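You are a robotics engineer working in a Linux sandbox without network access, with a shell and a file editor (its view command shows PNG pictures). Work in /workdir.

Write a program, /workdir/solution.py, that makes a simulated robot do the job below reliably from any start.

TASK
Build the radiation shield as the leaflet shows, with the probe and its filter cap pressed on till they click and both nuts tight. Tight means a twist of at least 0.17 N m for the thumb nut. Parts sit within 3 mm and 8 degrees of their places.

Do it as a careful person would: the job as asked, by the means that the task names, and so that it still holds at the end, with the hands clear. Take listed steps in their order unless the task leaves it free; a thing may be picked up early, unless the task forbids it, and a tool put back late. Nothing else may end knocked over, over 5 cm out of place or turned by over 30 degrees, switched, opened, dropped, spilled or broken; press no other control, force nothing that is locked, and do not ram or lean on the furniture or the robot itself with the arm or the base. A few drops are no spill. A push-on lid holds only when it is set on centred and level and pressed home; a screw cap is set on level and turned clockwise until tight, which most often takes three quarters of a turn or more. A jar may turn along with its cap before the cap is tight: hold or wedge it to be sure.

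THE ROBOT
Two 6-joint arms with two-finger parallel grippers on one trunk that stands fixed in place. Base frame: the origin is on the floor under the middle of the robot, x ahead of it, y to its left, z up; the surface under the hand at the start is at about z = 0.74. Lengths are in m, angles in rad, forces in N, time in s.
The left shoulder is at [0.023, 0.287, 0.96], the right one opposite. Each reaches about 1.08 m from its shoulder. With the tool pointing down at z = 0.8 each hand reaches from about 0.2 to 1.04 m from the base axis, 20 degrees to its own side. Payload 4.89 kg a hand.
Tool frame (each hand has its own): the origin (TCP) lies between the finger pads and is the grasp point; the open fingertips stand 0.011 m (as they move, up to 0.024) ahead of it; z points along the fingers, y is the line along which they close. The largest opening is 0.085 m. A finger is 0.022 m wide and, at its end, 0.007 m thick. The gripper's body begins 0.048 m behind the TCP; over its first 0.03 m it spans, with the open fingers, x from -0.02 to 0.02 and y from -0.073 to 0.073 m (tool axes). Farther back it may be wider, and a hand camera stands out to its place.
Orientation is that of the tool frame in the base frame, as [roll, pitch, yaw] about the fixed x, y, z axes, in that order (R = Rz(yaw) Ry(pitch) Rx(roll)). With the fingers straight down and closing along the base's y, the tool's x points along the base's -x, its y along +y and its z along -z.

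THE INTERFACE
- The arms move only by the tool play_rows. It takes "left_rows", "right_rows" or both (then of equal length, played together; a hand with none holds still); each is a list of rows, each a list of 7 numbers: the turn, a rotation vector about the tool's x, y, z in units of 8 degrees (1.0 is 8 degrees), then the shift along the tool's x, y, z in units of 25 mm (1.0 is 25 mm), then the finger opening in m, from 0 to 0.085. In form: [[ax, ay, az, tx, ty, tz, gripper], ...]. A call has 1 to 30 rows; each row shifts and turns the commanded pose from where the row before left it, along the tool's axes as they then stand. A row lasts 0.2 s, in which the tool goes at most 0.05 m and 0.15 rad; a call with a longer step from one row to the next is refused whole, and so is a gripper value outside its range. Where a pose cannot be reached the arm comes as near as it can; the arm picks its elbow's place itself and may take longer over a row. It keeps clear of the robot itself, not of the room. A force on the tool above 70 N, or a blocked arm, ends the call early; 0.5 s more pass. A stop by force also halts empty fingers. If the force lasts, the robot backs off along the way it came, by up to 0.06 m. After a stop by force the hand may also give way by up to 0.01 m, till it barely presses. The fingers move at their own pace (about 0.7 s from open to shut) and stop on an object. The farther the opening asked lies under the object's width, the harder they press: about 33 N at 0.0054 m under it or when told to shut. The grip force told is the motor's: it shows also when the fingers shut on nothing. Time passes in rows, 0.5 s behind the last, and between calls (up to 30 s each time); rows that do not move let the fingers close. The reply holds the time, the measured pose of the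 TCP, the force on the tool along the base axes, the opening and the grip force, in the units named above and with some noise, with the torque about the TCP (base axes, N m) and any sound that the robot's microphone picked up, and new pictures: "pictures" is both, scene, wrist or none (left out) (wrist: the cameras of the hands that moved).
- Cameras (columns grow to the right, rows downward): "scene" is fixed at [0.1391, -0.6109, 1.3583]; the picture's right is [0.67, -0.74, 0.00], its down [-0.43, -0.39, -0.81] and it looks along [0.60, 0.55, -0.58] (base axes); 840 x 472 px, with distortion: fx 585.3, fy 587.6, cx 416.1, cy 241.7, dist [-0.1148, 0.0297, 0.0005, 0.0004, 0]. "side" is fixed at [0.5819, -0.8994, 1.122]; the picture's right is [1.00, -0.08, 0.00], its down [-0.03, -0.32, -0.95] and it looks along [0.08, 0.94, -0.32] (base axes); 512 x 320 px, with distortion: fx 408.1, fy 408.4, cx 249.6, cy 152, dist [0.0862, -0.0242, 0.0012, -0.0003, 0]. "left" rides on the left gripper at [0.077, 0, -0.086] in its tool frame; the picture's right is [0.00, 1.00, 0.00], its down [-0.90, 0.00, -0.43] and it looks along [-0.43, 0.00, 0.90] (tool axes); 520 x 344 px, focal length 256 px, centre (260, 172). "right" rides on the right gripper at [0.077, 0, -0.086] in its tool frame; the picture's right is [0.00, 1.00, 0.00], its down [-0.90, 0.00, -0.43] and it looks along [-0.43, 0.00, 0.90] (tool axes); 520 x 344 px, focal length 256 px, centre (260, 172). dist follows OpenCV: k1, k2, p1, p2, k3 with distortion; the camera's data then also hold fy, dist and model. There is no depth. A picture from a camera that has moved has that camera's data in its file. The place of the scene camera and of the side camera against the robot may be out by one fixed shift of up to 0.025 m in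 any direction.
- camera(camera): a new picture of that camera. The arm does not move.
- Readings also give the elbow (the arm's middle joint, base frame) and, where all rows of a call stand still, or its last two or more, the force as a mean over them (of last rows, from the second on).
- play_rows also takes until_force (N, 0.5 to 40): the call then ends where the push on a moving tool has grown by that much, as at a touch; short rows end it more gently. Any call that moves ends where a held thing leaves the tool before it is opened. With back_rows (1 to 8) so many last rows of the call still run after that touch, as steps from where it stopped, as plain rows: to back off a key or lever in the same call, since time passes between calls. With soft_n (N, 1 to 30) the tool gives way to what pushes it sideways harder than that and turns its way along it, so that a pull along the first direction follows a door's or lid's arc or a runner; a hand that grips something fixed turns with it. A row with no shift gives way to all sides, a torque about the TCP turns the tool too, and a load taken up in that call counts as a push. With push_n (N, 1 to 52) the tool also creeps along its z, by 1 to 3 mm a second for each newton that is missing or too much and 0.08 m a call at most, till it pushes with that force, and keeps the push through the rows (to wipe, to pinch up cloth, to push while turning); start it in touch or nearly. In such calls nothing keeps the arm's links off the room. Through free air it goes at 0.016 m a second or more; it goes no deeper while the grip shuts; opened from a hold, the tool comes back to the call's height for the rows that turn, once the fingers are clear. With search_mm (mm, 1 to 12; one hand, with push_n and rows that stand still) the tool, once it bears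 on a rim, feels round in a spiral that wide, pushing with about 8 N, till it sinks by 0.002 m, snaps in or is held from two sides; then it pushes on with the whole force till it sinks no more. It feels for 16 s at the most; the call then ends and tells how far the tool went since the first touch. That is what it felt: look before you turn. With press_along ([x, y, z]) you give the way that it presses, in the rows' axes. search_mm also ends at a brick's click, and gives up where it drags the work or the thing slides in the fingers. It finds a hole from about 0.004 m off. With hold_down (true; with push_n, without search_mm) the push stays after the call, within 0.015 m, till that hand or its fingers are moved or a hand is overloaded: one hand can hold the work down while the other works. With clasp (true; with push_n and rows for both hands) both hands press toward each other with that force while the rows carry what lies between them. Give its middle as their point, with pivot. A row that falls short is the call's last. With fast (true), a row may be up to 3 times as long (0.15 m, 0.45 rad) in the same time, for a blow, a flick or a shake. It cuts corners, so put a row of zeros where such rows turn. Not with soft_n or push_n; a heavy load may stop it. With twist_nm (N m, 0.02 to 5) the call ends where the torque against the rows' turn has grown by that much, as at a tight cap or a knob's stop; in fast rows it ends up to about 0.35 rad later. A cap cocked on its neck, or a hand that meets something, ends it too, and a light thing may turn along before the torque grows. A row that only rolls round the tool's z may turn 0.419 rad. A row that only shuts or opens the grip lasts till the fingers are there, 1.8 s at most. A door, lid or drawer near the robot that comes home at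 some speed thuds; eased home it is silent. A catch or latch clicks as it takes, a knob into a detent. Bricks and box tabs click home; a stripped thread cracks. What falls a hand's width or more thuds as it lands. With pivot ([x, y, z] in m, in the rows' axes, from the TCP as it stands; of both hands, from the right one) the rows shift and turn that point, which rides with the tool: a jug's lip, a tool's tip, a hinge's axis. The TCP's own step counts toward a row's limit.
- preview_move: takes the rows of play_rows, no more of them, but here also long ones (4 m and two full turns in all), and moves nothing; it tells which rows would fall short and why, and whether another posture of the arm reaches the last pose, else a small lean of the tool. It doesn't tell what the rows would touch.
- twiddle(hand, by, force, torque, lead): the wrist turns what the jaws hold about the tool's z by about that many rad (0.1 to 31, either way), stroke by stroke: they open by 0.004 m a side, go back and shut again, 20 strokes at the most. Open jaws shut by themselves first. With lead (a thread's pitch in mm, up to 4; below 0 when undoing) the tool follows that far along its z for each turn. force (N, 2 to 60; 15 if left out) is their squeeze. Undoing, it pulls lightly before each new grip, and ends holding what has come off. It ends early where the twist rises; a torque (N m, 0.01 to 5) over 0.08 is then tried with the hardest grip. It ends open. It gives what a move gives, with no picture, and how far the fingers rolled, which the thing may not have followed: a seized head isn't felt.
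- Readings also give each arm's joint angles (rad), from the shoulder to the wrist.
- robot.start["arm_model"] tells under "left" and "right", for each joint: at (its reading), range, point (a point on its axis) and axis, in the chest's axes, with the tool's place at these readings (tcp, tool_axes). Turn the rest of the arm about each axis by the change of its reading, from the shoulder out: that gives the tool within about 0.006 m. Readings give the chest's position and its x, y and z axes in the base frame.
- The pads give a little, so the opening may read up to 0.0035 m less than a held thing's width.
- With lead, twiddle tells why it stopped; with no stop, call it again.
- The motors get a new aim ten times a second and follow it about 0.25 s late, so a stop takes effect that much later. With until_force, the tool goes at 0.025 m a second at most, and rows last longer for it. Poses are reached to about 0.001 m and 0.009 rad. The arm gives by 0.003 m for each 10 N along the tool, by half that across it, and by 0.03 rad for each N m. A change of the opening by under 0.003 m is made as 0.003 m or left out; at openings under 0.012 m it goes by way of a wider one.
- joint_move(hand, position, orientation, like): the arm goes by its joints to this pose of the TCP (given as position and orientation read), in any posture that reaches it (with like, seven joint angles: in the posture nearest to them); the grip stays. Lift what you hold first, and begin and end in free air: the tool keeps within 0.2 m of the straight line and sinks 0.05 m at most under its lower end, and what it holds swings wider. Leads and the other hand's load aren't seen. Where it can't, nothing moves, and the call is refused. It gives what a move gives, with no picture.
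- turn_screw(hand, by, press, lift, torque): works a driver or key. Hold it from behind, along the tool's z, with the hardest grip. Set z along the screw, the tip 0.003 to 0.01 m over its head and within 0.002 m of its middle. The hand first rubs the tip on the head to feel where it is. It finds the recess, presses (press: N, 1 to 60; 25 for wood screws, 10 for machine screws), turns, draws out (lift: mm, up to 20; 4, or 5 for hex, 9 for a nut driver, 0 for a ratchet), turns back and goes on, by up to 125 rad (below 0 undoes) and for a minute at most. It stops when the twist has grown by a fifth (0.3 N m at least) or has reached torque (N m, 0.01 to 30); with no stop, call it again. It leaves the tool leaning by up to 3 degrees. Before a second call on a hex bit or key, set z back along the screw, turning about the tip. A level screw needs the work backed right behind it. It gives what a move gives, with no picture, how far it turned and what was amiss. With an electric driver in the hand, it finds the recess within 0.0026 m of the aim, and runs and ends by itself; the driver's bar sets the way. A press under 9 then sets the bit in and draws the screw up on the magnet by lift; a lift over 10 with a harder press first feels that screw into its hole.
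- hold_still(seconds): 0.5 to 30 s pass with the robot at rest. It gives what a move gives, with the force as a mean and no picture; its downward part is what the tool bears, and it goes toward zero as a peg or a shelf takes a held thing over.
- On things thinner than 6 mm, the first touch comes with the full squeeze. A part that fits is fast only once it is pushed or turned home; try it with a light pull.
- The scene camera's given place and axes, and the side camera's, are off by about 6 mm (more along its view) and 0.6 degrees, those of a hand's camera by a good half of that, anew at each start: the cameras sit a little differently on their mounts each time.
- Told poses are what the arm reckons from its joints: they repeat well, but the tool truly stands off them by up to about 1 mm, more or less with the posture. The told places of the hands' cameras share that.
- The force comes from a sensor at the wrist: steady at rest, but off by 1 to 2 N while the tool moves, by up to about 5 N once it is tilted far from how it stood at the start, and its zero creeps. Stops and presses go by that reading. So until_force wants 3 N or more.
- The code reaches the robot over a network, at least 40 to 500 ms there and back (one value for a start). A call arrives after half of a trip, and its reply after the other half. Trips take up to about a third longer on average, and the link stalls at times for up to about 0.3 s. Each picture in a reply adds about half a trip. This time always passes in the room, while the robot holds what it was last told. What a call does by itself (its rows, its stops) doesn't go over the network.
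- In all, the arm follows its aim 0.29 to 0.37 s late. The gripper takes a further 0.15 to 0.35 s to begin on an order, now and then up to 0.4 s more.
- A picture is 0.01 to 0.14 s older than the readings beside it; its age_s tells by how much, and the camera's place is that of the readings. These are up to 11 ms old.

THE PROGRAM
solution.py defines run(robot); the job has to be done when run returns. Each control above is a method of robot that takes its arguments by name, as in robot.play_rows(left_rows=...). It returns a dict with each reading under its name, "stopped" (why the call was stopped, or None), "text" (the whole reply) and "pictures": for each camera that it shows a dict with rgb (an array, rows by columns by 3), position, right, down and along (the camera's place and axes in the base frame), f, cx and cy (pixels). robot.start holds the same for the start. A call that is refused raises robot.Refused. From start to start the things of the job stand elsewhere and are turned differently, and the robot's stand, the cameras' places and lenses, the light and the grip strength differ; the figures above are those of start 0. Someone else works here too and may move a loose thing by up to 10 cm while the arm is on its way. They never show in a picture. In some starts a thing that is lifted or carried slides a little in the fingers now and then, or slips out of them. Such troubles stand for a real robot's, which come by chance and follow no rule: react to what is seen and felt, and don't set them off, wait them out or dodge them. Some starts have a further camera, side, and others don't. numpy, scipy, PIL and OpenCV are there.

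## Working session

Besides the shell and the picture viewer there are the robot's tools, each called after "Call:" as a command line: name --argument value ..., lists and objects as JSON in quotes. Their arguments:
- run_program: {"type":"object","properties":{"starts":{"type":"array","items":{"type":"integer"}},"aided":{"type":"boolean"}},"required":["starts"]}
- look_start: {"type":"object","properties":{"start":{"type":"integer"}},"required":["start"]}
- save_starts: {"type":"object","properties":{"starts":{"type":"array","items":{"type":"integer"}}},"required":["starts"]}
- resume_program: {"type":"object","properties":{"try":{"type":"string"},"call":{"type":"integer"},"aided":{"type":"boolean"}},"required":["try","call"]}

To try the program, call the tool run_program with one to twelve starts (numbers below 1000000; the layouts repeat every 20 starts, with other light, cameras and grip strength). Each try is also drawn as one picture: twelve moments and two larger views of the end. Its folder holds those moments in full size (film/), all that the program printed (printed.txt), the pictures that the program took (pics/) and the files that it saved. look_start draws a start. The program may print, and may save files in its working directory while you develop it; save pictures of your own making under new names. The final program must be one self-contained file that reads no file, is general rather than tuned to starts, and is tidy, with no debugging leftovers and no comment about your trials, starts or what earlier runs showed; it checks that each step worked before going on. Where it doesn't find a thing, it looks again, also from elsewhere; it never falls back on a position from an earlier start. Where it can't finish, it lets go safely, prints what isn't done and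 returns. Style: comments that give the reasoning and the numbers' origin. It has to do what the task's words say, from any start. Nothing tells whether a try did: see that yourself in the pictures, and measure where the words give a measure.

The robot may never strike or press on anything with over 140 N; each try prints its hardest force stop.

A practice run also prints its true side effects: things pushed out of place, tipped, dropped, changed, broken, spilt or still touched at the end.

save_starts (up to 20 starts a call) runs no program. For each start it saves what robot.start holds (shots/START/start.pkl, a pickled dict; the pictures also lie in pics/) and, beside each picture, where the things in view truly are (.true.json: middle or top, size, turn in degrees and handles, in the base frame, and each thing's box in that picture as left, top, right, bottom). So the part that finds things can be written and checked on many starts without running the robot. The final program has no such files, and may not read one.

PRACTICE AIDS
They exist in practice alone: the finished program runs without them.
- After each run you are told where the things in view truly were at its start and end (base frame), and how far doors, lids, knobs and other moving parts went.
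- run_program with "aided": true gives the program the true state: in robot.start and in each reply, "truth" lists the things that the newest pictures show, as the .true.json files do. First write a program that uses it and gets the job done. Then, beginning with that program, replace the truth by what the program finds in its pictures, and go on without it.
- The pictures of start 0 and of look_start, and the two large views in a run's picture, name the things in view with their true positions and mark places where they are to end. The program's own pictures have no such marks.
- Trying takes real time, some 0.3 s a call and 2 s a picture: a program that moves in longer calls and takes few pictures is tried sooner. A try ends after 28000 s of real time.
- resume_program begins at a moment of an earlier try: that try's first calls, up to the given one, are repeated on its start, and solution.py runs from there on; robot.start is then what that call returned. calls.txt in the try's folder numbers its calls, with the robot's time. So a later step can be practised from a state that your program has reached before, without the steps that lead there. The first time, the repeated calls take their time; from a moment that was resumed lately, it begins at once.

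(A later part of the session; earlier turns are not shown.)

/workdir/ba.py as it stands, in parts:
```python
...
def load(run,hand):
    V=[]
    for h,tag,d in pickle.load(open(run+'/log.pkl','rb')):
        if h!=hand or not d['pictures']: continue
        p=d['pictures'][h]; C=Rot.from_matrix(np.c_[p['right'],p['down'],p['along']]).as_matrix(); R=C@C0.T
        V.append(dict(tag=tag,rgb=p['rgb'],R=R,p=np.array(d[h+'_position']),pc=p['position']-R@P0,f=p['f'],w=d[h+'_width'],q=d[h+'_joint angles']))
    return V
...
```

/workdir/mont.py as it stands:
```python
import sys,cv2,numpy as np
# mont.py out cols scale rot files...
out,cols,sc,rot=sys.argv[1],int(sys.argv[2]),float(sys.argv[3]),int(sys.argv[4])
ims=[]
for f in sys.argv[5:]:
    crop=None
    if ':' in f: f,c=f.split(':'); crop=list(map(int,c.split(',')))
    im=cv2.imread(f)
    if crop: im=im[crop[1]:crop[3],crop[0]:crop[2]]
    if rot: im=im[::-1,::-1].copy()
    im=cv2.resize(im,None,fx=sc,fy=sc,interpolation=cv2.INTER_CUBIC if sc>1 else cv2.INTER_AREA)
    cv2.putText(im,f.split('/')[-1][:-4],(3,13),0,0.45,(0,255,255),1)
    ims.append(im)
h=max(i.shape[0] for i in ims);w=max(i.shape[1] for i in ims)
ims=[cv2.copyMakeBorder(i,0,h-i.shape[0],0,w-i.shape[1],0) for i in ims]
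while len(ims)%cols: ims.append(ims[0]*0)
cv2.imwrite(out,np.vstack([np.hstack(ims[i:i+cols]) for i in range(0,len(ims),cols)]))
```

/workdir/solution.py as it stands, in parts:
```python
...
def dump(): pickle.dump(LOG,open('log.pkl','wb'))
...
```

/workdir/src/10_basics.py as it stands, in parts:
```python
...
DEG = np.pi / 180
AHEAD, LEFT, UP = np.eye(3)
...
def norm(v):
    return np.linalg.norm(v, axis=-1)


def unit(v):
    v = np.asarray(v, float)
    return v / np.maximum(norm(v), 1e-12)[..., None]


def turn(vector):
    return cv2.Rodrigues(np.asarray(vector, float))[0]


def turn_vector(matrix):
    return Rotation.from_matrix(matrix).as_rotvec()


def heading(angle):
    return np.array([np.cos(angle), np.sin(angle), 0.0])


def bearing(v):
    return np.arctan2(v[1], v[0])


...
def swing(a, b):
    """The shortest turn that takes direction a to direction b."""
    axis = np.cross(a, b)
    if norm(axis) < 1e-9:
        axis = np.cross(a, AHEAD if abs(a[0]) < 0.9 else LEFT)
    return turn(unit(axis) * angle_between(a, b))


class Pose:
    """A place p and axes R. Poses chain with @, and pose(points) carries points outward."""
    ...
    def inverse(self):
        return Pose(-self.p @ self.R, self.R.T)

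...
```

View /workdir/v/a.png

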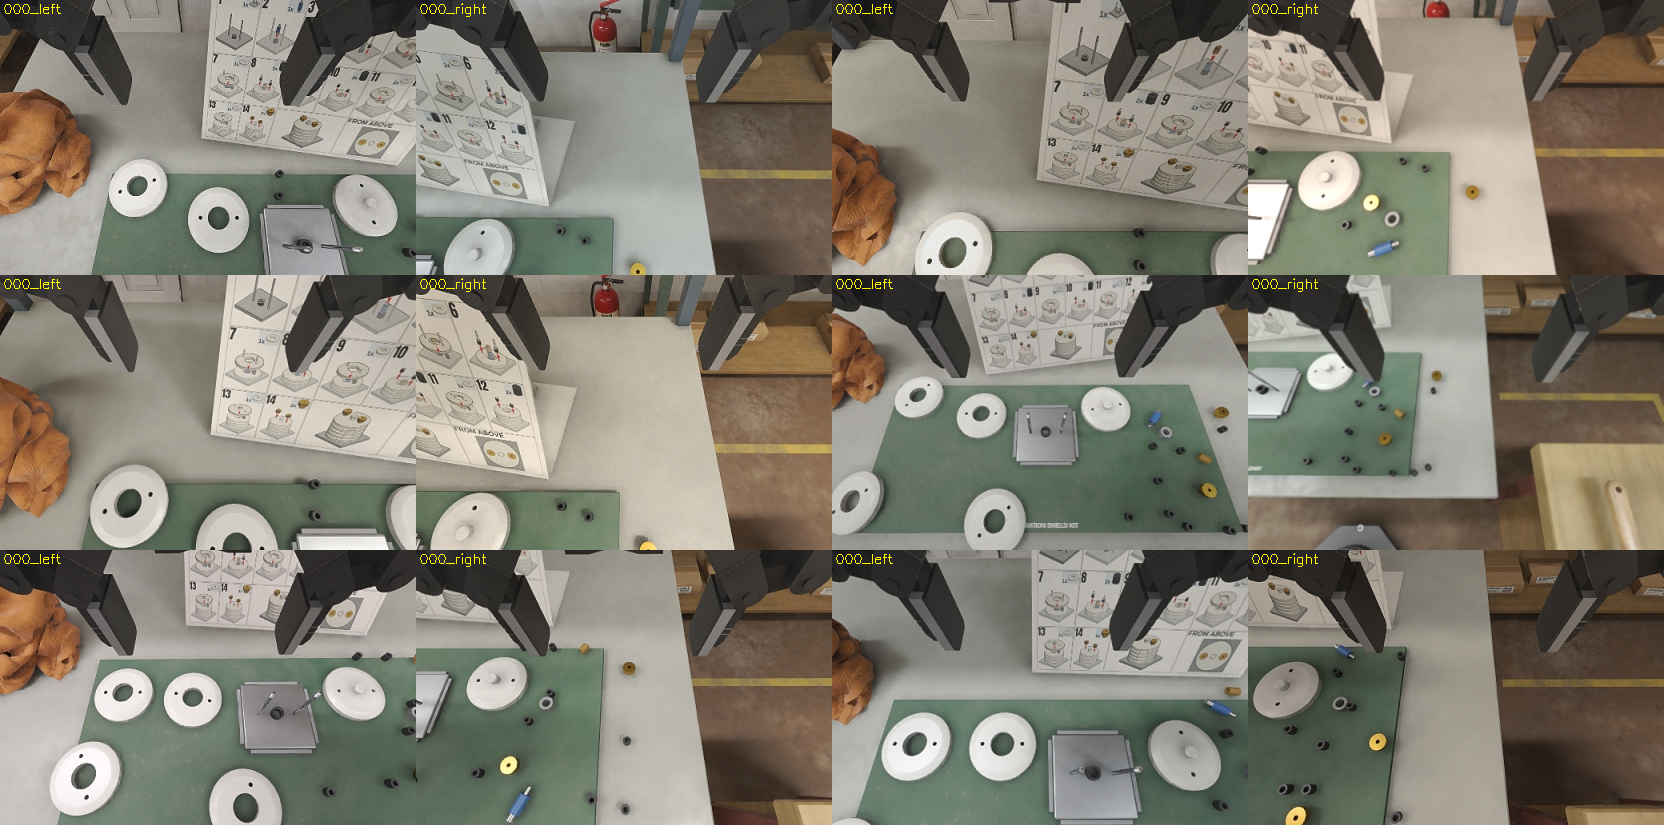

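```bash
cd /workdir; df -h . /tmp | cat; du -sh runs/*; ls runs/006_start9/pics | head -8; cat runs/006_start9/pics/$(ls runs/006_start9/pics | grep json | sed -n 3p); echo; head -c 900 runs/005_start9/calls.txt; cat runs/005_start9/printed.txt | cut -c1-200 | sed -n '45,110p'
```

```text
Filesystem      Size  Used Avail Use% Mounted on
/dev/vda        252G  1.7G   80G   3% /
/dev/vda        252G  1.7G   80G   3% /
18M	runs/002_start0
6.8M	runs/003_start0
40M	runs/004_start9
44M	runs/005_start9
84M	runs/006_start9
8.7M	runs/007_start9
128_right.json
128_right.png
128_scene.json
128_scene.png
134_right.json
134_right.png
136_right.json
136_right.png
{"position": [0.3743, 0.0243, 0.9773], "right": [0.0018, 1.0, -0.0051], "down": [0.9044, 0.0005, 0.4267], "along": [0.4267, -0.0053, -0.9044], "f": 256.5, "cx": 260.0, "cy": 172.0, "age_s": 0.093}
1 1.9 s play_rows
2 4.0 s play_rows
3 7.3 s play_rows
4 10.4 s play_rows
5 13.2 s play_rows
6 14.2 s play_rows
7 18.4 s play_rows
8 19.5 s play_rows
9 21.9 s play_rows
10 22.9 s play_rows
11 25.3 s play_rows
12 26.4 s play_rows
13 28.8 s play_rows
14 29.9 s play_rows
15 32.2 s play_rows
16 33.3 s play_rows
17 37.9 s play_rows
18 41.2 s play_rows
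19 43.5 s play_rows
20 46.6 s play_rows
21 47.7 s play_rows
22 48.8 s play_rows
23 50.5 s play_rows
24 53.5 s play_rows
25 54.6 s play_rows
26 55.6 s play_rows
27 57.3 s play_rows
28 60.2 s play_rows
29 61.2 s play_rows
30 62.3 s play_rows
31 64.0 s play_rows
32 66.9 s play_rows
33 67.9 s play_rows
34 69.0 s play_rows
35 70.3 s play_rows
36 74.2 s play_rows
37 75.8 s play_rows
38 77.3 s play_rows
39 78.8 s play_rows
40 80.3 s play_rows
41 81.8 s play_rows
42 82.8 s play_rows
43 85.2 s play_rows
44 86.7 s play_rows
45 88.4 s play_rows
46 90.7 s plr grip t 88.4 [ 0.4091 -0.2753  0.7775] err [ 0.3 -0.2 -0.3] [-0.2 -0.  -0. ] F [2.0, 0.1, 1.1] [-0.1, 0.17, 0.13] w 0.0155 30.4  
in hand [-0.025   0.      0.0332] [ 0.9063  0.     -0.4226]
r  t 90.7 [ 0.4085 -0.2751  0.898 ] err [-0.3 -0.   0.2] [-0.2 -0.  -0. ] F [2.3, -0.4, 0.0] [0.02, 0.22, 0.12] w 0.0155 30.6  
r probeheld t 91.7 [ 0.4087 -0.2751  0.8978] err [-0.1 -0.  -0. ] [-0.2 -0.  -0. ] F [1.9, -0.1, 0.1] [-0.04, 0.17, 0.11] w 0.0155 30.7  
[-0. -0.  1.] -2.6770378044219423
r  t 96.3 [ 0.4301 -0.1505  0.9301] err [-0.2 -0.5  0.1] [0.3 0.  0.3] F [-1.4, 5.0, -5.2] [-0.27, -0.63, -0.56] w 0.0155 30.9  
r  t 98.0 [ 0.4297 -0.0098  0.9298] err [-0.6  0.2 -0.2] [ 0.   0.  -0.1] F [-1.1, 5.6, -5.3] [-0.31, -0.62, -0.64] w 0.0155 30.5  
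r fine t 99.9 [ 0.4301 -0.0097  0.8392] err [-0.2  0.3 25.5] [0.1 0.  0. ] F [-1.4, 5.0, -4.5] [-0.26, -0.54, -0.54] w 0.0155 31.5  ["right hand out of reach, approached as far as the arm can: row 5 (
r   corr t 100.9 [ 0.43   -0.0098  0.8393] err [-0.3  0.2 25.6] [0.1 0.  0. ] F [-1.6, 5.3, -4.8] [-0.28, -0.59, -0.58] w 0.0155 31.2  ["right hand out of reach, approached as far as the arm can: row 
r   corr t 102.0 [ 0.4301 -0.0098  0.8393] err [-0.2  0.2 25.6] [0.1 0.  0. ] F [-1.5, 5.1, -5.0] [-0.26, -0.6, -0.56] w 0.0155 31.1  ["right hand out of reach, approached as far as the arm can: row 1
r   corr t 103.1 [ 0.4301 -0.0098  0.8393] err [-0.2  0.2 25.6] [0.1 0.  0. ] F [-1.4, 5.0, -4.9] [-0.25, -0.59, -0.54] w 0.0155 31.2  ["right hand out of reach, approached as far as the arm can: row 
r   corr t 104.2 [ 0.43   -0.0098  0.8393] err [-0.3  0.2 25.6] [0.1 0.  0. ] F [-1.2, 4.8, -4.8] [-0.25, -0.57, -0.51] w 0.0155 30.8  ["right hand out of reach, approached as far as the arm can: row 
r probeover t 105.2 [ 0.4301 -0.0098  0.8393] err [0.1 0.  0. ] [0.1 0.  0. ] F [-1.4, 5.0, -4.7] [-0.26, -0.56, -0.53] w 0.0155 30.4  
r in t 110.8 [ 0.43   -0.0098  0.8393] err [-0.3  0.2 42.6] [0.1 0.  0. ] F [-1.4, 5.1, -4.9] [-0.26, -0.58, -0.55] w 0.0155 31.3  
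r press t 112.0 [ 0.43   -0.0098  0.8393] err [0. 0. 0.] [0.1 0.  0. ] F [-1.3, 5.3, -4.8] [-0.27, -0.57, -0.57] w 0.0155 31.1  ["right hand out of reach, approached as far as the arm can: row 1 (row 
time: 112.0
left_position: [0.4501, 0.2997, 0.9991]
left_orientation: [-3.138, 0.005, -3.142]
left_force: [0.5, 0.5, -0.1]
left_ft_torque: [-0.06, 0.07, 0.02]
left_width: 0.0853
left_grasp_force: 0.0
left_joint angles: [-0.037, -0.197, 0.0, 2.122, 1.929, 1.567, -0.037]
left_elbow: [-0.023, 0.4098, 1.3768]
right_position: [0.43, -0.0098, 0.8393]
right_orientation: [-3.138, -1.134, -0.003]
right_force: [-1.3, 5.3, -4.8]
right_ft_torque: [-0.27, -0.57, -0.57]
right_width: 0.0155
right_grasp_force: 31.1
right_joint angles: [0.908, 0.817, 0.0, 2.208, 3.946, 2.367, -2.644]
right_elbow: [0.245, -0.172, 1.2509]
right hand out of reach, approached as far as the arm can: row 1 (row 1: the arm would meet the robot's body; short by 0.0 m and 0.0 rad)
right joints allow a turn about the tool's z of: [5.585, -0.349]
chest position: [-0.0, -0.0, 0.96]
chest axes: [[1.0, 0.0, 0.0], [0.0, 1.0, 0.0], [0.0, 0.0, 1.0]]
r grip t 113.7 [ 0.43   -0.0098  0.8393] err [0. 0. 0.] [0.1 0.  0. ] F [-1.2, 5.3, -4.7] [-0.28, -0.56, -0.58] w 0.0244 0.1  
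r  t 115.8 [ 0.4301 -0.01    0.9291] err [ 0.1 -0.2 -0.9] [0.1 0.  0. ] F [-1.0, 5.4, -5.9] [-0.29, -0.7, -0.62] w 0.0244 0.1  
r done t 116.9 [ 0.43   -0.0099  0.9295] err [ 0.  -0.1 -0.5] [0.1 0.  0. ] F [-1.5, 5.6, -5.7] [-0.3, -0.73, -0.64] w 0.0244 0.0  
r  t 123.5 [ 0.42   -0.2001  0.9297] err [ 0.  -0.1 -0.3] [-0.   0.  -0.1] F [0.3, 1.0, -0.1] [-0.17, 0.04, -0.01] w 0.0244 0.1  
r  t 124.8 [ 0.4203 -0.1997  0.8797] err [ 0.3  0.3 -0.3] [-0.   0.  -0.1] F [0.3, 0.5, -0.2] [-0.08, 0.03, -0.01] w 0.0244 0.1  
r  t 129.1 [ 0.3508 -0.3956  0.8791] err [ 0.4  0.4 -0.9] [0.  0.2 0. ] F [-0.5, -0.4, 0.6] [0.1, -0.03, -0.05] w 0.0304 0.0  
r fine t 130.9 [ 0.3506 -0.3963  0.7875] err [ 0.2 -0.3 -0.3] [-0.  -0.2  0. ] F [-0.8, -0.1, 1.5] [0.1, -0.12, -0.02] w 0.0304 0.1  
r   corr t 132.4 [ 0.3506 -0.3963  0.7876] err [ 0.2 -0.3 -0.2] [-0.  -0.2  0. ] F [-0.6, -0.4, 1.7] [0.14, -0.1, -0.04] w 0.0304 0.1  
r   corr t 133.9 [ 0.3504 -0.3948  0.7872] err [-0.   1.2 -0.6] [-0.  -0.2  0. ] F [-0.6, -0.8, 1.2] [0.17, -0.08, -0.06] w 0.0304 0.0  
r   corr t 135.4 [ 0.3506 -0.3962  0.7885] err [ 0.2 -0.2  0.7] [-0.  -0.2  0. ] F [-0.6, -0.7, 1.6] [0.17, -0.09, -0.05] w 0.0304 0.0  
r   corr t 136.9 [ 0.3507 -0.3963  0.7877] err [ 0.3 -0.3 -0.1] [-0.  -0.2  0. ] F [-0.4, -0.7, 1.0] [0.15, -0.05, -0.05] w 0.0304 0.0  
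r cappre t 137.9 [ 0.3507 -0.3963  0.7877] err [ 0.3 -0.3 -0.1] [-0.  -0.2  0. ] F [-0.5, -0.6, 1.2] [0.14, -0.07, -0.04] w 0.0304 0.1  
r fine t 140.3 [ 0.3504 -0.3962  0.7678] err [-0.  -0.2 -0. ] [-0.  -0.2  0. ] F [-0.2, -0.1, 0.5] [0.03, -0.02, -0.04] w 0.0304 0.1  
r grip t 142.0 [ 0.3504 -0.3962  0.7678] err [-0.  -0.2 -0. ] [-0.  -0.2  0. ] F [0.0, -0.1, 1.1] [0.06, -0.01, -0.06] w 0.016 31.0  
in hand [-0.0099  0.      0.0265] [ 0.9063 -0.     -0.4226]
r  t 144.3 [ 0.3501 -0.3965  0.8876] err [-0.3 -0.5 -0.2] [-0.  -0.2  0. ] F [-0.9, -0.3, 0.1] [0.06, -0.1, -0.03] w 0.016 30.5  
r capheld t 145.4 [ 0.3501 -0.3965  0.8874] err [-0.3 -0.5 -0.4] [-0.  -0.2  0. ] F [-0.5, -0.2, 0.1] [0.05, -0.05, -0.05] w 0.016 30.6  
[-0.  0.  1.] -2.6770378044219423
r  t 154.8 [ 0.4297 -0.1504  0.93  ] err [-0.3 -0.4  0. ] [ 0.2 -0.  -0.1] F [-1.1, 4.9, -5.0] [-0.26, -0.6, -0.55] w 0.016 31.1  
r  t 156.5 [ 0.4296 -0.0101  0.9296] err [-0.4 -0.1 -0.4] [0.  0.  0.2] F [-2.2, 4.8, -5.4] [-0.24, -0.71, -0.52] w 0.016 31.0  
r fine t 158.8 [ 0.4296 -0.0103  0.8397] err [-0.4 -0.3  2.5] [0.  0.  0.1] F [-1.5, 6.0, -4.5] [-0.34, -0.54, -0.68] w 0.016 30.3  
r   corr t 160.3 [ 0.4296 -0.0103  0.8398] err [-0.4 -0.3  2.6] [0.  0.  0.1] F [-1.5, 5.6, -4.2] [-0.3, -0.52, -0.63] w 0.016 30.6  
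r   corr t 161.7 [ 0.4296 -0.0103  0.8398] err [-0.4 -0.3  2.6] [0.  0.  0.1] F [-1.1, 5.7, -4.7] [-0.31, -0.54, -0.62] w 0.016 30.9  
r   corr t 163.2 [ 0.4296 -0.0103  0.8398] err [-0.4 -0.3  2.6] [0.  0.  0.1] F [-1.3, 5.5, -4.5] [-0.3, -0.54, -0.61] w 0.016 31.3  
r   corr t 164.7 [ 0.4296 -0.0103  0.8398] err [-0.4 -0.3  2.6] [0.  0.  0.1] F [-1.1, 5.7, -4.5] [-0.31, -0.52, -0.64] w 0.016 30.8  
r capover t 165.8 [ 0.4296 -0.0103  0.8398] err [0. 0. 0.] [0.  0.  0.1] F [-1.6, 5.6, -4.5] [-0.31, -0.55, -0.63] w 0.016 31.0  
r in t 168.9 [ 0.4296 -0.0103  0.8398] err [-0.4 -0.3 19.6] [0.  0.  0.1] F [-1.6, 5.7, -4.6] [-0.31, -0.57, -0.64] w 0.016 31.3  
r press t 170.1 [ 0.4296 -0.0103  0.8398] err [0. 0. 0.] [0.  0.  0.1] F [-1.4, 5.8, -4.4] [-0.31, -0.53, -0.63] w 0.016 30.8  ["right hand out of reach, approached as far as the arm can: row 1 (row 1
time: 170.1
left_position: [0.4501, 0.2997, 0.9991]
```

```bash
cd /workdir; cat > src/30_arm.py <<'E'
# ---------------------------------------------------------------------------------------------
# The arms and their cameras
# ---------------------------------------------------------------------------------------------

class Trouble(Exception):
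    """A step did not work out."""


WIDEST = 0.085

# The hand camera's told place on the tool. Its axes are the picture's right, down and along.
TOLD_MOUNT = Pose((0.077, 0, -0.086),
                  turn(-np.arcsin(0.4302) * LEFT) @ turn(90 * DEG * UP))


def fingertip(opening):
    """How far the fingertips stand ahead of the TCP: they swing on links of 57.5 mm."""
    return np.sqrt(0.0575 ** 2 - (opening / 2 - 0.0055) ** 2) - 0.033


def tool_axes(facing, tilt=0.0):
    """Fingers down with the camera looking toward facing; tilt swings the fingers that way too."""
    return turn(facing * UP) @ turn((np.pi - tilt) * LEFT)


class Arm:
    """One arm: its kinematics, its moves and its last readings."""

    # Link lengths, from robot.start["arm_model"].
    UPPER, FORE, OFFSET, WRIST, HAND = 0.425, 0.392, 0.134, 0.1, 0.242

    def __init__(self, robot, side):
        self.robot, self.side = robot, side
        self.inward = 1 if side == "right" else -1
        self.shoulder = np.array([0.06, -0.42 * self.inward, 0.96])
        self.mount = TOLD_MOUNT
        self.reply = robot.start
        self.aim = self.pose
        self.opening = min(self.width, WIDEST)

    def reading(self, name):
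        return np.array(self.reply[f"{self.side}_{name}"])

    @property
    def pose(self):
        axes = Rotation.from_euler("xyz", self.reading("orientation")).as_matrix()
        return Pose(self.reading("position"), axes)

    @property
    def width(self):
        return float(self.reading("width"))

    def wrist(self, p, z):
        """For a TCP and tool axis: the wrist's link, and its joints from the hand inward."""
        centre = p - self.HAND * z
        way = centre - self.shoulder
        swivel = bearing(way) - self.inward * np.arcsin(min(1, self.OFFSET / norm(way[:2])))
        across = heading(swivel + np.pi / 2)
        link = unit(cross(z, across))
        knuckle = centre - self.WRIST * link
        return link, np.array([centre, knuckle, knuckle - self.inward * self.OFFSET * across])

    def roll(self, pose):
        """The last joint's angle; at 0 the camera is on the side of the arm's own base."""
        link = self.wrist(pose.p, pose.z)[0]
        return np.arctan2(link @ pose.R[:, 1], -link @ pose.R[:, 0])

    def rolled(self, p, z, roll):
        x = turn(roll * z) @ -self.wrist(p, z)[0]
        return Pose(p, np.c_[x, cross(z, x), z])

    def reaches(self, pose):
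        """A quick test with some room to the joints' ends; preview has the last word."""
        _, (_, knuckle, forearm_end) = self.wrist(pose.p, pose.z)
        over_trunk = min(knuckle[0], forearm_end[0]) < 0.2 and knuckle[2] < 0.87
        wrist_straight = abs(unit(knuckle - forearm_end) @ pose.z) > 0.92
        return (0.17 < norm(forearm_end - self.shoulder) < self.UPPER + self.FORE - 0.012
                and abs(self.roll(pose)) < 2.95 and not over_trunk and not wrist_straight)

    def path(self, start, end, step=0.045, bend=0.14):
        """One pose a row. The roll goes the way that the last joint allows, not the short one."""
        rolls = self.roll(start), self.roll(end)
        lean = turn_vector(swing(start.z, end.z))
        count = int(norm(end.p - start.p) / step) + 1
        while True:
            poses = [self.rolled(start.p + t * (end.p - start.p), turn(t * lean) @ start.z,
                                 np.interp(t, (0, 1), rolls))
                     for t in np.linspace(0, 1, count + 1)]
            most = max(norm(turn_vector(a.R.T @ b.R)) for a, b in zip(poses, poses[1:]))
            if most <= bend:
                return poses[1:]
            if count > 150:
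                raise Trouble("the wrist would have to flip")
            count = int(count * most / bend) + 1

    def rows(self, poses):
        steps = [a.inverse() @ b for a, b in zip([self.aim] + poses, poses)]
        rows = [[*turn_vector(s.R) / (8 * DEG), *s.p / 0.025, self.opening] for s in steps]
        return {f"{self.side}_rows": np.array(rows).tolist()}

    def previews(self, poses):
        """Whether the robot itself finds all these poses in reach, one after the other."""
        return "would fall short" not in self.robot.preview_move(**self.rows(poses))["text"]

    def play(self, poses, pictures=None, **options):
        """Runs the poses as rows and tells why they were stopped, if they were."""
        for first in range(0, len(poses), 30):
            batch = poses[first:first + 30]
            if pictures and first + 30 >= len(poses):
                options["pictures"] = pictures
            self.reply = self.robot.play_rows(**self.rows(batch), **options)
            stopped, short = self.reply["stopped"], "out of reach" in self.reply["text"]
            # Rows are relative to a commanded pose that is never told. The arm lands about 0.5 mm
            # beside it, so readings only nudge its estimate, unless the robot has set it anew.
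            anew = stopped or short or {"push_n", "soft_n"} & set(options)
            gain, pose = 1.0 if anew else 0.4, self.pose
            self.aim = Pose(batch[-1].p + gain * (pose.p - batch[-1].p),
                            turn(gain * turn_vector(pose.R @ batch[-1].R.T)) @ batch[-1].R)
            if short:
                raise Trouble("a pose was out of reach")
            if stopped:
                return stopped
        return None

    def move(self, pose, step=0.045, rest=0, **options):
        return self.play(self.path(self.aim, pose, step) + [pose] * rest, **options)

    def set_opening(self, opening):
        self.opening = float(np.clip(opening, 0, WIDEST))
        self.play([self.aim])

    def looking_at(self, point, distance, axes):
        """The tool pose with these axes that has the point in the middle of the picture."""
        return Pose(point - axes @ self.mount(distance * UP), axes)
E
python3 - <<'E'
s=open('/workdir/src/10_basics.py').read()
s=s.replace('''def turn(vector):''','''def cross(a, b):
    return np.array([a[1] * b[2] - a[2] * b[1], a[2] * b[0] - a[0] * b[2],
                     a[0] * b[1] - a[1] * b[0]])


def turn(vector):''').replace('np.cross','cross')
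open('/workdir/src/10_basics.py','w').write(s)
E
mkdir -p dev; cat > dev/log.py <<'E'
import pickle as _pk, time as _time, traceback as _tb
np.set_printoptions(precision=4,suppress=True,linewidth=200)
class Logged:
    def __init__(s,robot):
        s._r=robot; s._f=open('log.pkl','wb'); s._t=_time.time(); _pk.dump(('start',{},robot.start,0),s._f)
    def __getattr__(s,n):
        a=getattr(s._r,n)
        if n in('start','Refused'): return a
        def f(**kw):
            r=a(**kw); _pk.dump((n,kw,r,_time.time()-s._t),s._f); s._f.flush(); return r
        return f
    def note(s,*a): _pk.dump(('note',{},a,_time.time()-s._t),s._f); s._f.flush()
E
cat > dev/survey1.py <<'E'
def run(robot):
    robot=Logged(robot); t0=_time.time(); print('begin',t0%10000)
    L,R=Arm(robot,'left'),Arm(robot,'right'); P=[]
    for a in (L,R):
        a.move(Pose([0.36,-0.22*a.inward-0.04,1.12],tool_axes(0)),rest=2,pictures='wrist'); robot.note('over')
        p=a.reply['pictures'][a.side]; im=cv2.GaussianBlur(p['rgb'].astype(float),(0,0),1.5)+5
        g=np.log(im[...,1])-np.log(im[...,0]*im[...,2])/2; v,u=np.nonzero(cv2.erode((g>0.14).astype(np.uint8),np.ones((7,7))))
        c=a.pose@a.mount; d=np.c_[(u-259.5)/256.5,(v-171.5)/256.5,np.ones(len(u))]@c.R.T; P.append(c.p+d*((0.75-c.p[2])/d[:,2:]))
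    lo,hi=np.percentile(np.vstack(P),[0.3,99.7],axis=0); mid=(lo+hi)/2; print(lo,hi)
    base=mid+[0.04,-0.02,0.05]
    L.move(Pose([0.36,0.4,1.05],tool_axes(0)))
    for a in (R,L):
        s=-a.inward
        for dx,dy,yaw in ((-.09,.13,0),(-.09,.27,-40),(-.09,.41,40),(.08,.41,40),(.08,.27,-40),(.08,.13,0)):
            try: a.move(a.looking_at(mid+[dx,s*dy,0],0.30,tool_axes(s*yaw*DEG)),rest=2,pictures='wrist'); robot.note('survey')
            except Trouble as e: print(e,dx,dy)
        for yaw,tilt in ((-90,0),(-45,10),(0,0),(45,10),(90,0)):
            p=a.looking_at(base,0.23,tool_axes(s*yaw*DEG,tilt*DEG))
            if a.reaches(p): a.move(p,rest=2,pictures='wrist'); robot.note('base')
            else: print('no reach',a.side,yaw)
        a.move(Pose([0.36,0.45*s,1.05],tool_axes(0)))
    print('end',_time.time()-t0,L.reply['time'])
E
cat src/10_basics.py src/30_arm.py dev/log.py dev/survey1.py > solution.py
```

```text
(no output)
```

Call:
run_program --starts '[0,1,2,3]'

```text
start 0: the program ran to its end; ended at 75 s after 27 calls; force stops 0; side effects: none; picture: runs/009_start0/film.png
truly, at the start (base frame, m): rod spacer middle [0.641, -0.172, 0.757], turned -157.0 degrees; rod spacer middle [0.885, -0.066, 0.757], turned -34.0 degrees; louvre plate middle [0.673, 0.363, 0.755], turned -129.0 degrees; rod spacer middle [0.69, -0.274, 0.757], turned 9.0 degrees; rod spacer middle [0.643, -0.314, 0.757], turned 75.0 degrees; louvre plate middle [0.644, -0.012, 0.757], turned -30.0 degrees; rod spacer middle [0.757, -0.212, 0.757], turned 105.0 degrees; rod spacer middle [0.722, -0.272, 0.757], turned -170.0 degrees; louvre plate middle [0.884, 0.276, 0.757], turned -11.0 degrees; rod spacer middle [0.641, -0.281, 0.757],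 turned -15.0 degrees; rod spacer middle [0.704, -0.307, 0.757], turned 41.0 degrees; louvre plate middle [0.845, 0.135, 0.757], turned -90.0 degrees; rod spacer middle [0.625, -0.383, 0.747], turned 43.0 degrees; rod spacer middle [0.809, -0.4, 0.747], turned -19.0 degrees; shield roof middle [0.845, -0.17, 0.763], turned -90.0 degrees; air probe middle [0.715, -0.191, 0.758], turned 94.0 degrees
truly, at the end (base frame, m): rod spacer middle [0.641, -0.172, 0.757], turned -157.0 degrees; rod spacer middle [0.885, -0.066, 0.757], turned -34.0 degrees; louvre plate middle [0.673, 0.363, 0.755], turned -129.0 degrees; rod spacer middle [0.69, -0.274, 0.757], turned 9.0 degrees; rod spacer middle [0.643, -0.314, 0.757], turned 75.0 degrees; louvre plate middle [0.644, -0.012, 0.757], turned -30.0 degrees; rod spacer middle [0.757, -0.212, 0.757], turned 105.0 degrees; rod spacer middle [0.722, -0.272, 0.757], turned -170.0 degrees; louvre plate middle [0.884, 0.276, 0.757], turned -11.0 degrees; rod spacer middle [0.641, -0.281, 0.757], turned -15.0 degrees; rod spacer middle [0.704, -0.307, 0.757], turned 41.0 degrees; louvre plate middle [0.845, 0.135, 0.757], turned -90.0 degrees; rod spacer middle [0.625, -0.383, 0.747], turned 43.0 degrees; rod spacer middle [0.809, -0.4, 0.747], turned -19.0 degrees; shield roof middle [0.845, -0.17, 0.763], turned -90.0 degrees; air probe middle [0.715, -0.191, 0.758], turned 94.0 degrees
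begin 8412.676330804825
[ 0.6162 -0.3512  0.75  ] [0.903  0.3273 0.75  ]
end 52.482101917266846 75.4

start 1: the program ran to its end; ended at 77 s after 27 calls; force stops 0; side effects: none; picture: runs/009_start1/film.png
truly, at the start (base frame, m): rod spacer middle [0.351, -0.394, 0.747], turned -135.0 degrees; rod spacer middle [0.364, -0.126, 0.757], turned -49.0 degrees; louvre plate middle [0.411, 0.29, 0.757], turned -166.0 degrees; rod spacer middle [0.479, -0.323, 0.757], turned -55.0 degrees; rod spacer middle [0.51, -0.234, 0.757], turned 70.0 degrees; louvre plate middle [0.399, -0.007, 0.757], turned 142.0 degrees; rod spacer middle [0.51, -0.291, 0.757], turned -52.0 degrees; rod spacer middle [0.372, -0.272, 0.757], turned -34.0 degrees; louvre plate middle [0.595, 0.23, 0.757], turned -90.0 degrees; rod spacer middle [0.392, -0.235, 0.757], turned -53.0 degrees; rod spacer middle [0.443, -0.308, 0.757], turned -32.0 degrees; louvre plate middle [0.595, 0.085, 0.757], turned -90.0 degrees; rod spacer middle [0.578, -0.314, 0.757], turned 3.0 degrees; rod spacer middle [0.484, -0.444, 0.747], turned 88.0 degrees; shield roof middle [0.595, -0.22, 0.763], turned -90.0 degrees; air probe middle [0.399, -0.45, 0.748], turned 99.0 degrees
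truly, at the end (base frame, m): rod spacer middle [0.351, -0.394, 0.747], turned -135.0 degrees; rod spacer middle [0.364, -0.126, 0.757], turned -49.0 degrees; louvre plate middle [0.411, 0.29, 0.757], turned -166.0 degrees; rod spacer middle [0.479, -0.323, 0.757], turned -55.0 degrees; rod spacer middle [0.51, -0.234, 0.757], turned 70.0 degrees; louvre plate middle [0.399, -0.007, 0.757], turned 142.0 degrees; rod spacer middle [0.51, -0.291, 0.757], turned -52.0 degrees; rod spacer middle [0.372, -0.272, 0.757], turned -34.0 degrees; louvre plate middle [0.595, 0.23, 0.757], turned -90.0 degrees; rod spacer middle [0.392, -0.235, 0.757], turned -53.0 degrees; rod spacer middle [0.443, -0.308, 0.757], turned -32.0 degrees; louvre plate middle [0.595, 0.085, 0.757], turned -90.0 degrees; rod spacer middle [0.578, -0.314, 0.757], turned 3.0 degrees; rod spacer middle [0.484, -0.444, 0.747], turned 88.0 degrees; shield roof middle [0.595, -0.22, 0.763], turned -90.0 degrees; air probe middle [0.399, -0.45, 0.748], turned 99.0 degrees
begin 8412.401358604431
[ 0.3664 -0.7182  0.75  ] [0.6631 0.2862 0.75  ]
end 55.4407000541687 77.4

start 2: the program ran to its end; ended at 76 s after 27 calls; force stops 0; side effects: none; picture: runs/009_start2/film.png
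truly, at the start (base frame, m): rod spacer middle [0.718, -0.001, 0.757], turned -135.0 degrees; rod spacer middle [0.442, -0.093, 0.757], turned -17.0 degrees; louvre plate middle [0.488, 0.261, 0.757], turned 14.0 degrees; rod spacer middle [0.426, -0.453, 0.747], turned 99.0 degrees; rod spacer middle [0.556, -0.236, 0.757], turned -90.0 degrees; louvre plate middle [0.476, 0.101, 0.757], turned 2.0 degrees; rod spacer middle [0.566, -0.341, 0.757], turned 41.0 degrees; rod spacer middle [0.443, -0.353, 0.757], turned -76.0 degrees; louvre plate middle [0.645, 0.23, 0.757], turned -90.0 degrees; rod spacer middle [0.422, -0.384, 0.757], turned 7.0 degrees; rod spacer middle [0.495, -0.321, 0.757], turned 149.0 degrees; louvre plate middle [0.645, 0.085, 0.757], turned -90.0 degrees; rod spacer middle [0.444, -0.314, 0.757], turned 75.0 degrees; rod spacer middle [0.671, -0.414, 0.757], turned -106.0 degrees; shield roof middle [0.645, -0.22, 0.763], turned -90.0 degrees; air probe middle [0.556, -0.31, 0.758], turned -25.0 degrees
truly, at the end (base frame, m): rod spacer middle [0.718, -0.001, 0.757], turned -135.0 degrees; rod spacer middle [0.442, -0.093, 0.757], turned -17.0 degrees; louvre plate middle [0.488, 0.261, 0.757], turned 14.0 degrees; rod spacer middle [0.426, -0.453, 0.747], turned 99.0 degrees; rod spacer middle [0.556, -0.236, 0.757], turned -90.0 degrees; louvre plate middle [0.476, 0.101, 0.757], turned 2.0 degrees; rod spacer middle [0.566, -0.341, 0.757], turned 41.0 degrees; rod spacer middle [0.443, -0.353, 0.757], turned -76.0 degrees; louvre plate middle [0.645, 0.23, 0.757], turned -90.0 degrees; rod spacer middle [0.422, -0.384, 0.757], turned 7.0 degrees; rod spacer middle [0.495, -0.321, 0.757], turned 149.0 degrees; louvre plate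 middle [0.645, 0.085, 0.757], turned -90.0 degrees; rod spacer middle [0.444, -0.314, 0.757], turned 75.0 degrees; rod spacer middle [0.671, -0.414, 0.757], turned -106.0 degrees; shield roof middle [0.645, -0.22, 0.763], turned -90.0 degrees; air probe middle [0.556, -0.31, 0.758], turned -25.0 degrees
begin 8412.79286980629
[ 0.4184 -0.6862  0.75  ] [0.7181 0.2832 0.75  ]
end 54.6751503944397 75.9

start 3: the program ran to its end; ended at 79 s after 27 calls; force stops 0; side effects: none; picture: runs/009_start3/film.png
truly, at the start (base frame, m): rod spacer middle [0.364, -0.339, 0.757], turned 118.0 degrees; rod spacer middle [0.386, -0.162, 0.757], turned 124.0 degrees; louvre plate middle [0.414, 0.36, 0.756], turned 125.0 degrees; rod spacer middle [0.37, -0.266, 0.757], turned -169.0 degrees; rod spacer middle [0.366, -0.38, 0.747], turned -11.0 degrees; louvre plate middle [0.38, 0.085, 0.757], turned 132.0 degrees; rod spacer middle [0.51, -0.294, 0.757], turned -46.0 degrees; rod spacer middle [0.45, -0.232, 0.757], turned 57.0 degrees; louvre plate middle [0.644, 0.29, 0.757], turned -35.0 degrees; rod spacer middle [0.391, -0.238, 0.757], turned -84.0 degrees; rod spacer middle [0.52, -0.238, 0.757], turned 162.0 degrees; louvre plate middle [0.595, 0.135, 0.757], turned -90.0 degrees; rod spacer middle [0.377, -0.408, 0.747], turned 17.0 degrees; rod spacer middle [0.561, -0.409, 0.747], turned -43.0 degrees; shield roof middle [0.611, -0.15, 0.763], turned 101.0 degrees; air probe middle [0.583, -0.256, 0.758], turned 37.0 degrees
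truly, at the end (base frame, m): rod spacer middle [0.364, -0.339, 0.757], turned 118.0 degrees; rod spacer middle [0.386, -0.162, 0.757], turned 124.0 degrees; louvre plate middle [0.414, 0.36, 0.756], turned 125.0 degrees; rod spacer middle [0.37, -0.266, 0.757], turned -169.0 degrees; rod spacer middle [0.366, -0.38, 0.747], turned -11.0 degrees; louvre plate middle [0.38, 0.085, 0.757], turned 132.0 degrees; rod spacer middle [0.51, -0.294, 0.757], turned -46.0 degrees; rod spacer middle [0.45, -0.232, 0.757], turned 57.0 degrees; louvre plate middle [0.644, 0.29, 0.757], turned -35.0 degrees; rod spacer middle [0.391, -0.238, 0.757], turned -84.0 degrees; rod spacer middle [0.52, -0.238, 0.757], turned 162.0 degrees; louvre plate middle [0.595, 0.135, 0.757], turned -90.0 degrees; rod spacer middle [0.377, -0.408, 0.747], turned 17.0 degrees; rod spacer middle [0.561, -0.409, 0.747], turned -43.0 degrees; shield roof middle [0.611, -0.15, 0.763], turned 101.0 degrees; air probe middle [0.583, -0.256, 0.758], turned 37.0 degrees
begin 8412.403703212738
[ 0.3661 -0.6626  0.75  ] [0.6622 0.3176 0.75  ]
end 56.439868450164795 79.1
```

```bash
cd /workdir; python3 mont.py v/a.png 4 0.9 1 $(ls runs/009_start0/pics/*_right.png | head -12) $(ls runs/009_start0/pics/*_left.png | head -4)
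```

```text
(no output)
```

View /workdir/v/a.png

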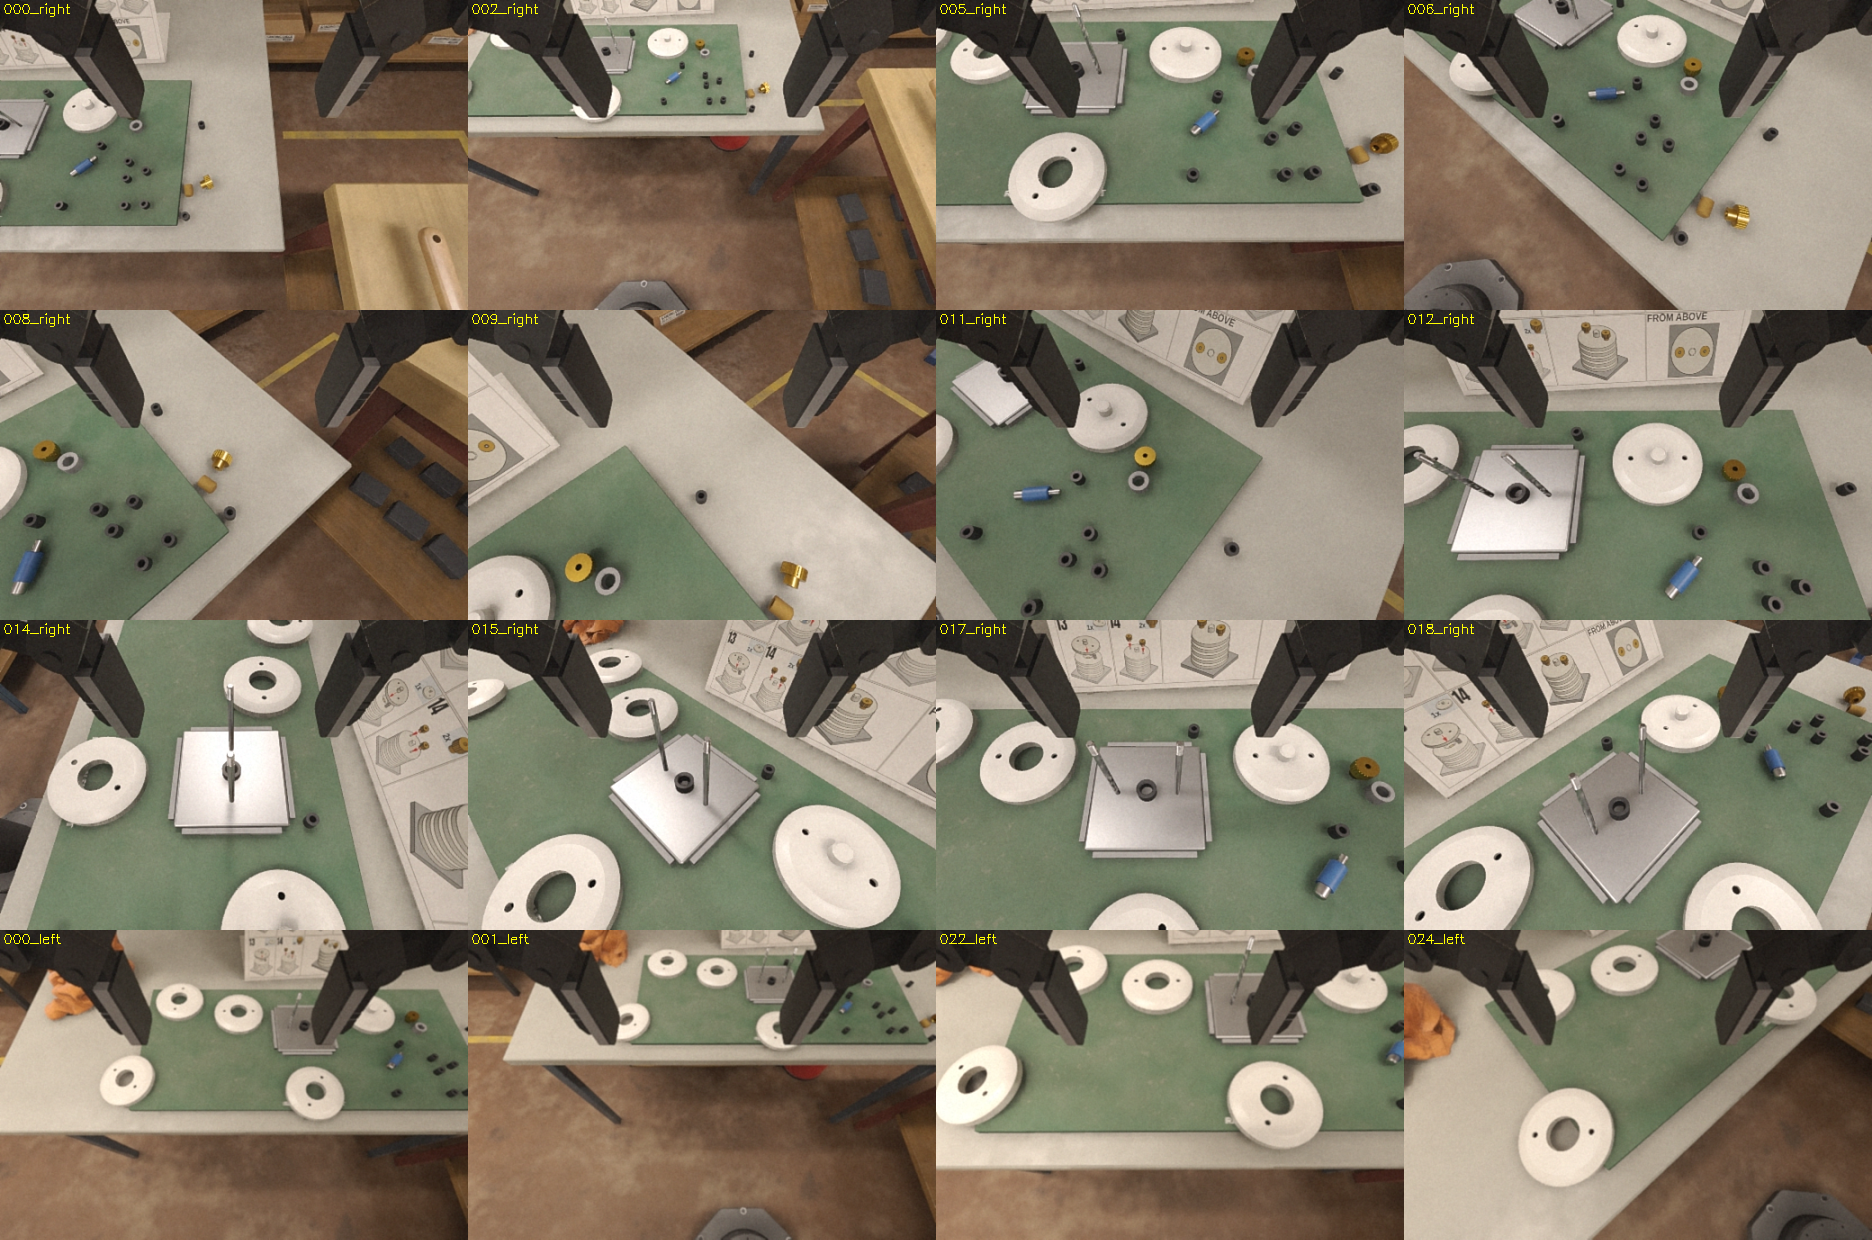

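```bash
cd /workdir; cat > /tmp/a.py <<'E'
import pickle,numpy as np,cv2
np.set_printoptions(precision=2,suppress=True,linewidth=170)
out=[]
for s in list(range(24))+[29,49]:
    d=pickle.load(open(f'shots/{s}/start.pkl','rb'))
    for h in('left','right'):
        im=cv2.GaussianBlur(d['pictures'][h]['rgb'].astype(float),(0,0),1.5)+5; l=np.log(im)
        a,b=l[...,1]-l[...,0],l[...,1]-l[...,2]; m=cv2.erode((np.minimum(a,b)>0.07).astype(np.uint8),np.ones((7,7)))>0
        out.append([*np.median(im[m],0),np.median(a[m]),np.median(b[m]),a[m].std(),b[m].std()])
out=np.array(out); print(np.nanmin(out,0),np.nanmedian(out,0),np.nanmax(out,0),sep='\n')
E
python3 /tmp/a.py
python3 - <<'E'
s=open('/workdir/dev/survey1.py').read()
s=s.replace("g=np.log(im[...,1])-np.log(im[...,0]*im[...,2])/2; v,u=np.nonzero(cv2.erode((g>0.14)","g=np.log(im[...,1])-np.log(np.maximum(im[...,0],im[...,2])); v,u=np.nonzero(cv2.erode((g>0.1)")
s=s.replace("[0.04,-0.02,0.05]","[0.04,0,0.05]").replace("((-.09,.13,0),(-.09,.27,-40),(-.09,.41,40),(.08,.41,40),(.08,.27,-40),(.08,.13,0))","((-.06,.1,0),(-.06,.24,-40),(-.06,.38,40),(-.06,.36,-40),(.11,.36,-40),(.11,.38,40),(.11,.24,-40),(.11,.1,0))").replace("((-90,0),(-45,10),(0,0),(45,10),(90,0))","((-70,0),(-30,15),(0,0),(30,15),(70,0))")
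open('/workdir/dev/survey1.py','w').write(s)
E
cat src/10_basics.py src/30_arm.py dev/log.py dev/survey1.py > solution.py
```

```text
[79.5  90.48 67.53  0.09  0.14  0.01  0.01]
[100.55 119.42  97.39   0.16   0.2    0.02   0.01]
[134.21 155.55 130.04   0.23   0.3    0.03   0.03]
```

```bash
cd /workdir; python3 - <<'E'
s=open('/workdir/dev/survey1.py').read()
s=s.replace("cv2.erode((g>0.1)","cv2.erode(((g>0.02)&(im[...,1]**2>1.25*im[...,0]*im[...,2]))")
open('/workdir/dev/survey1.py','w').write(s)
E
cat src/10_basics.py src/30_arm.py dev/log.py dev/survey1.py > solution.py
```

```text
(no output)
```

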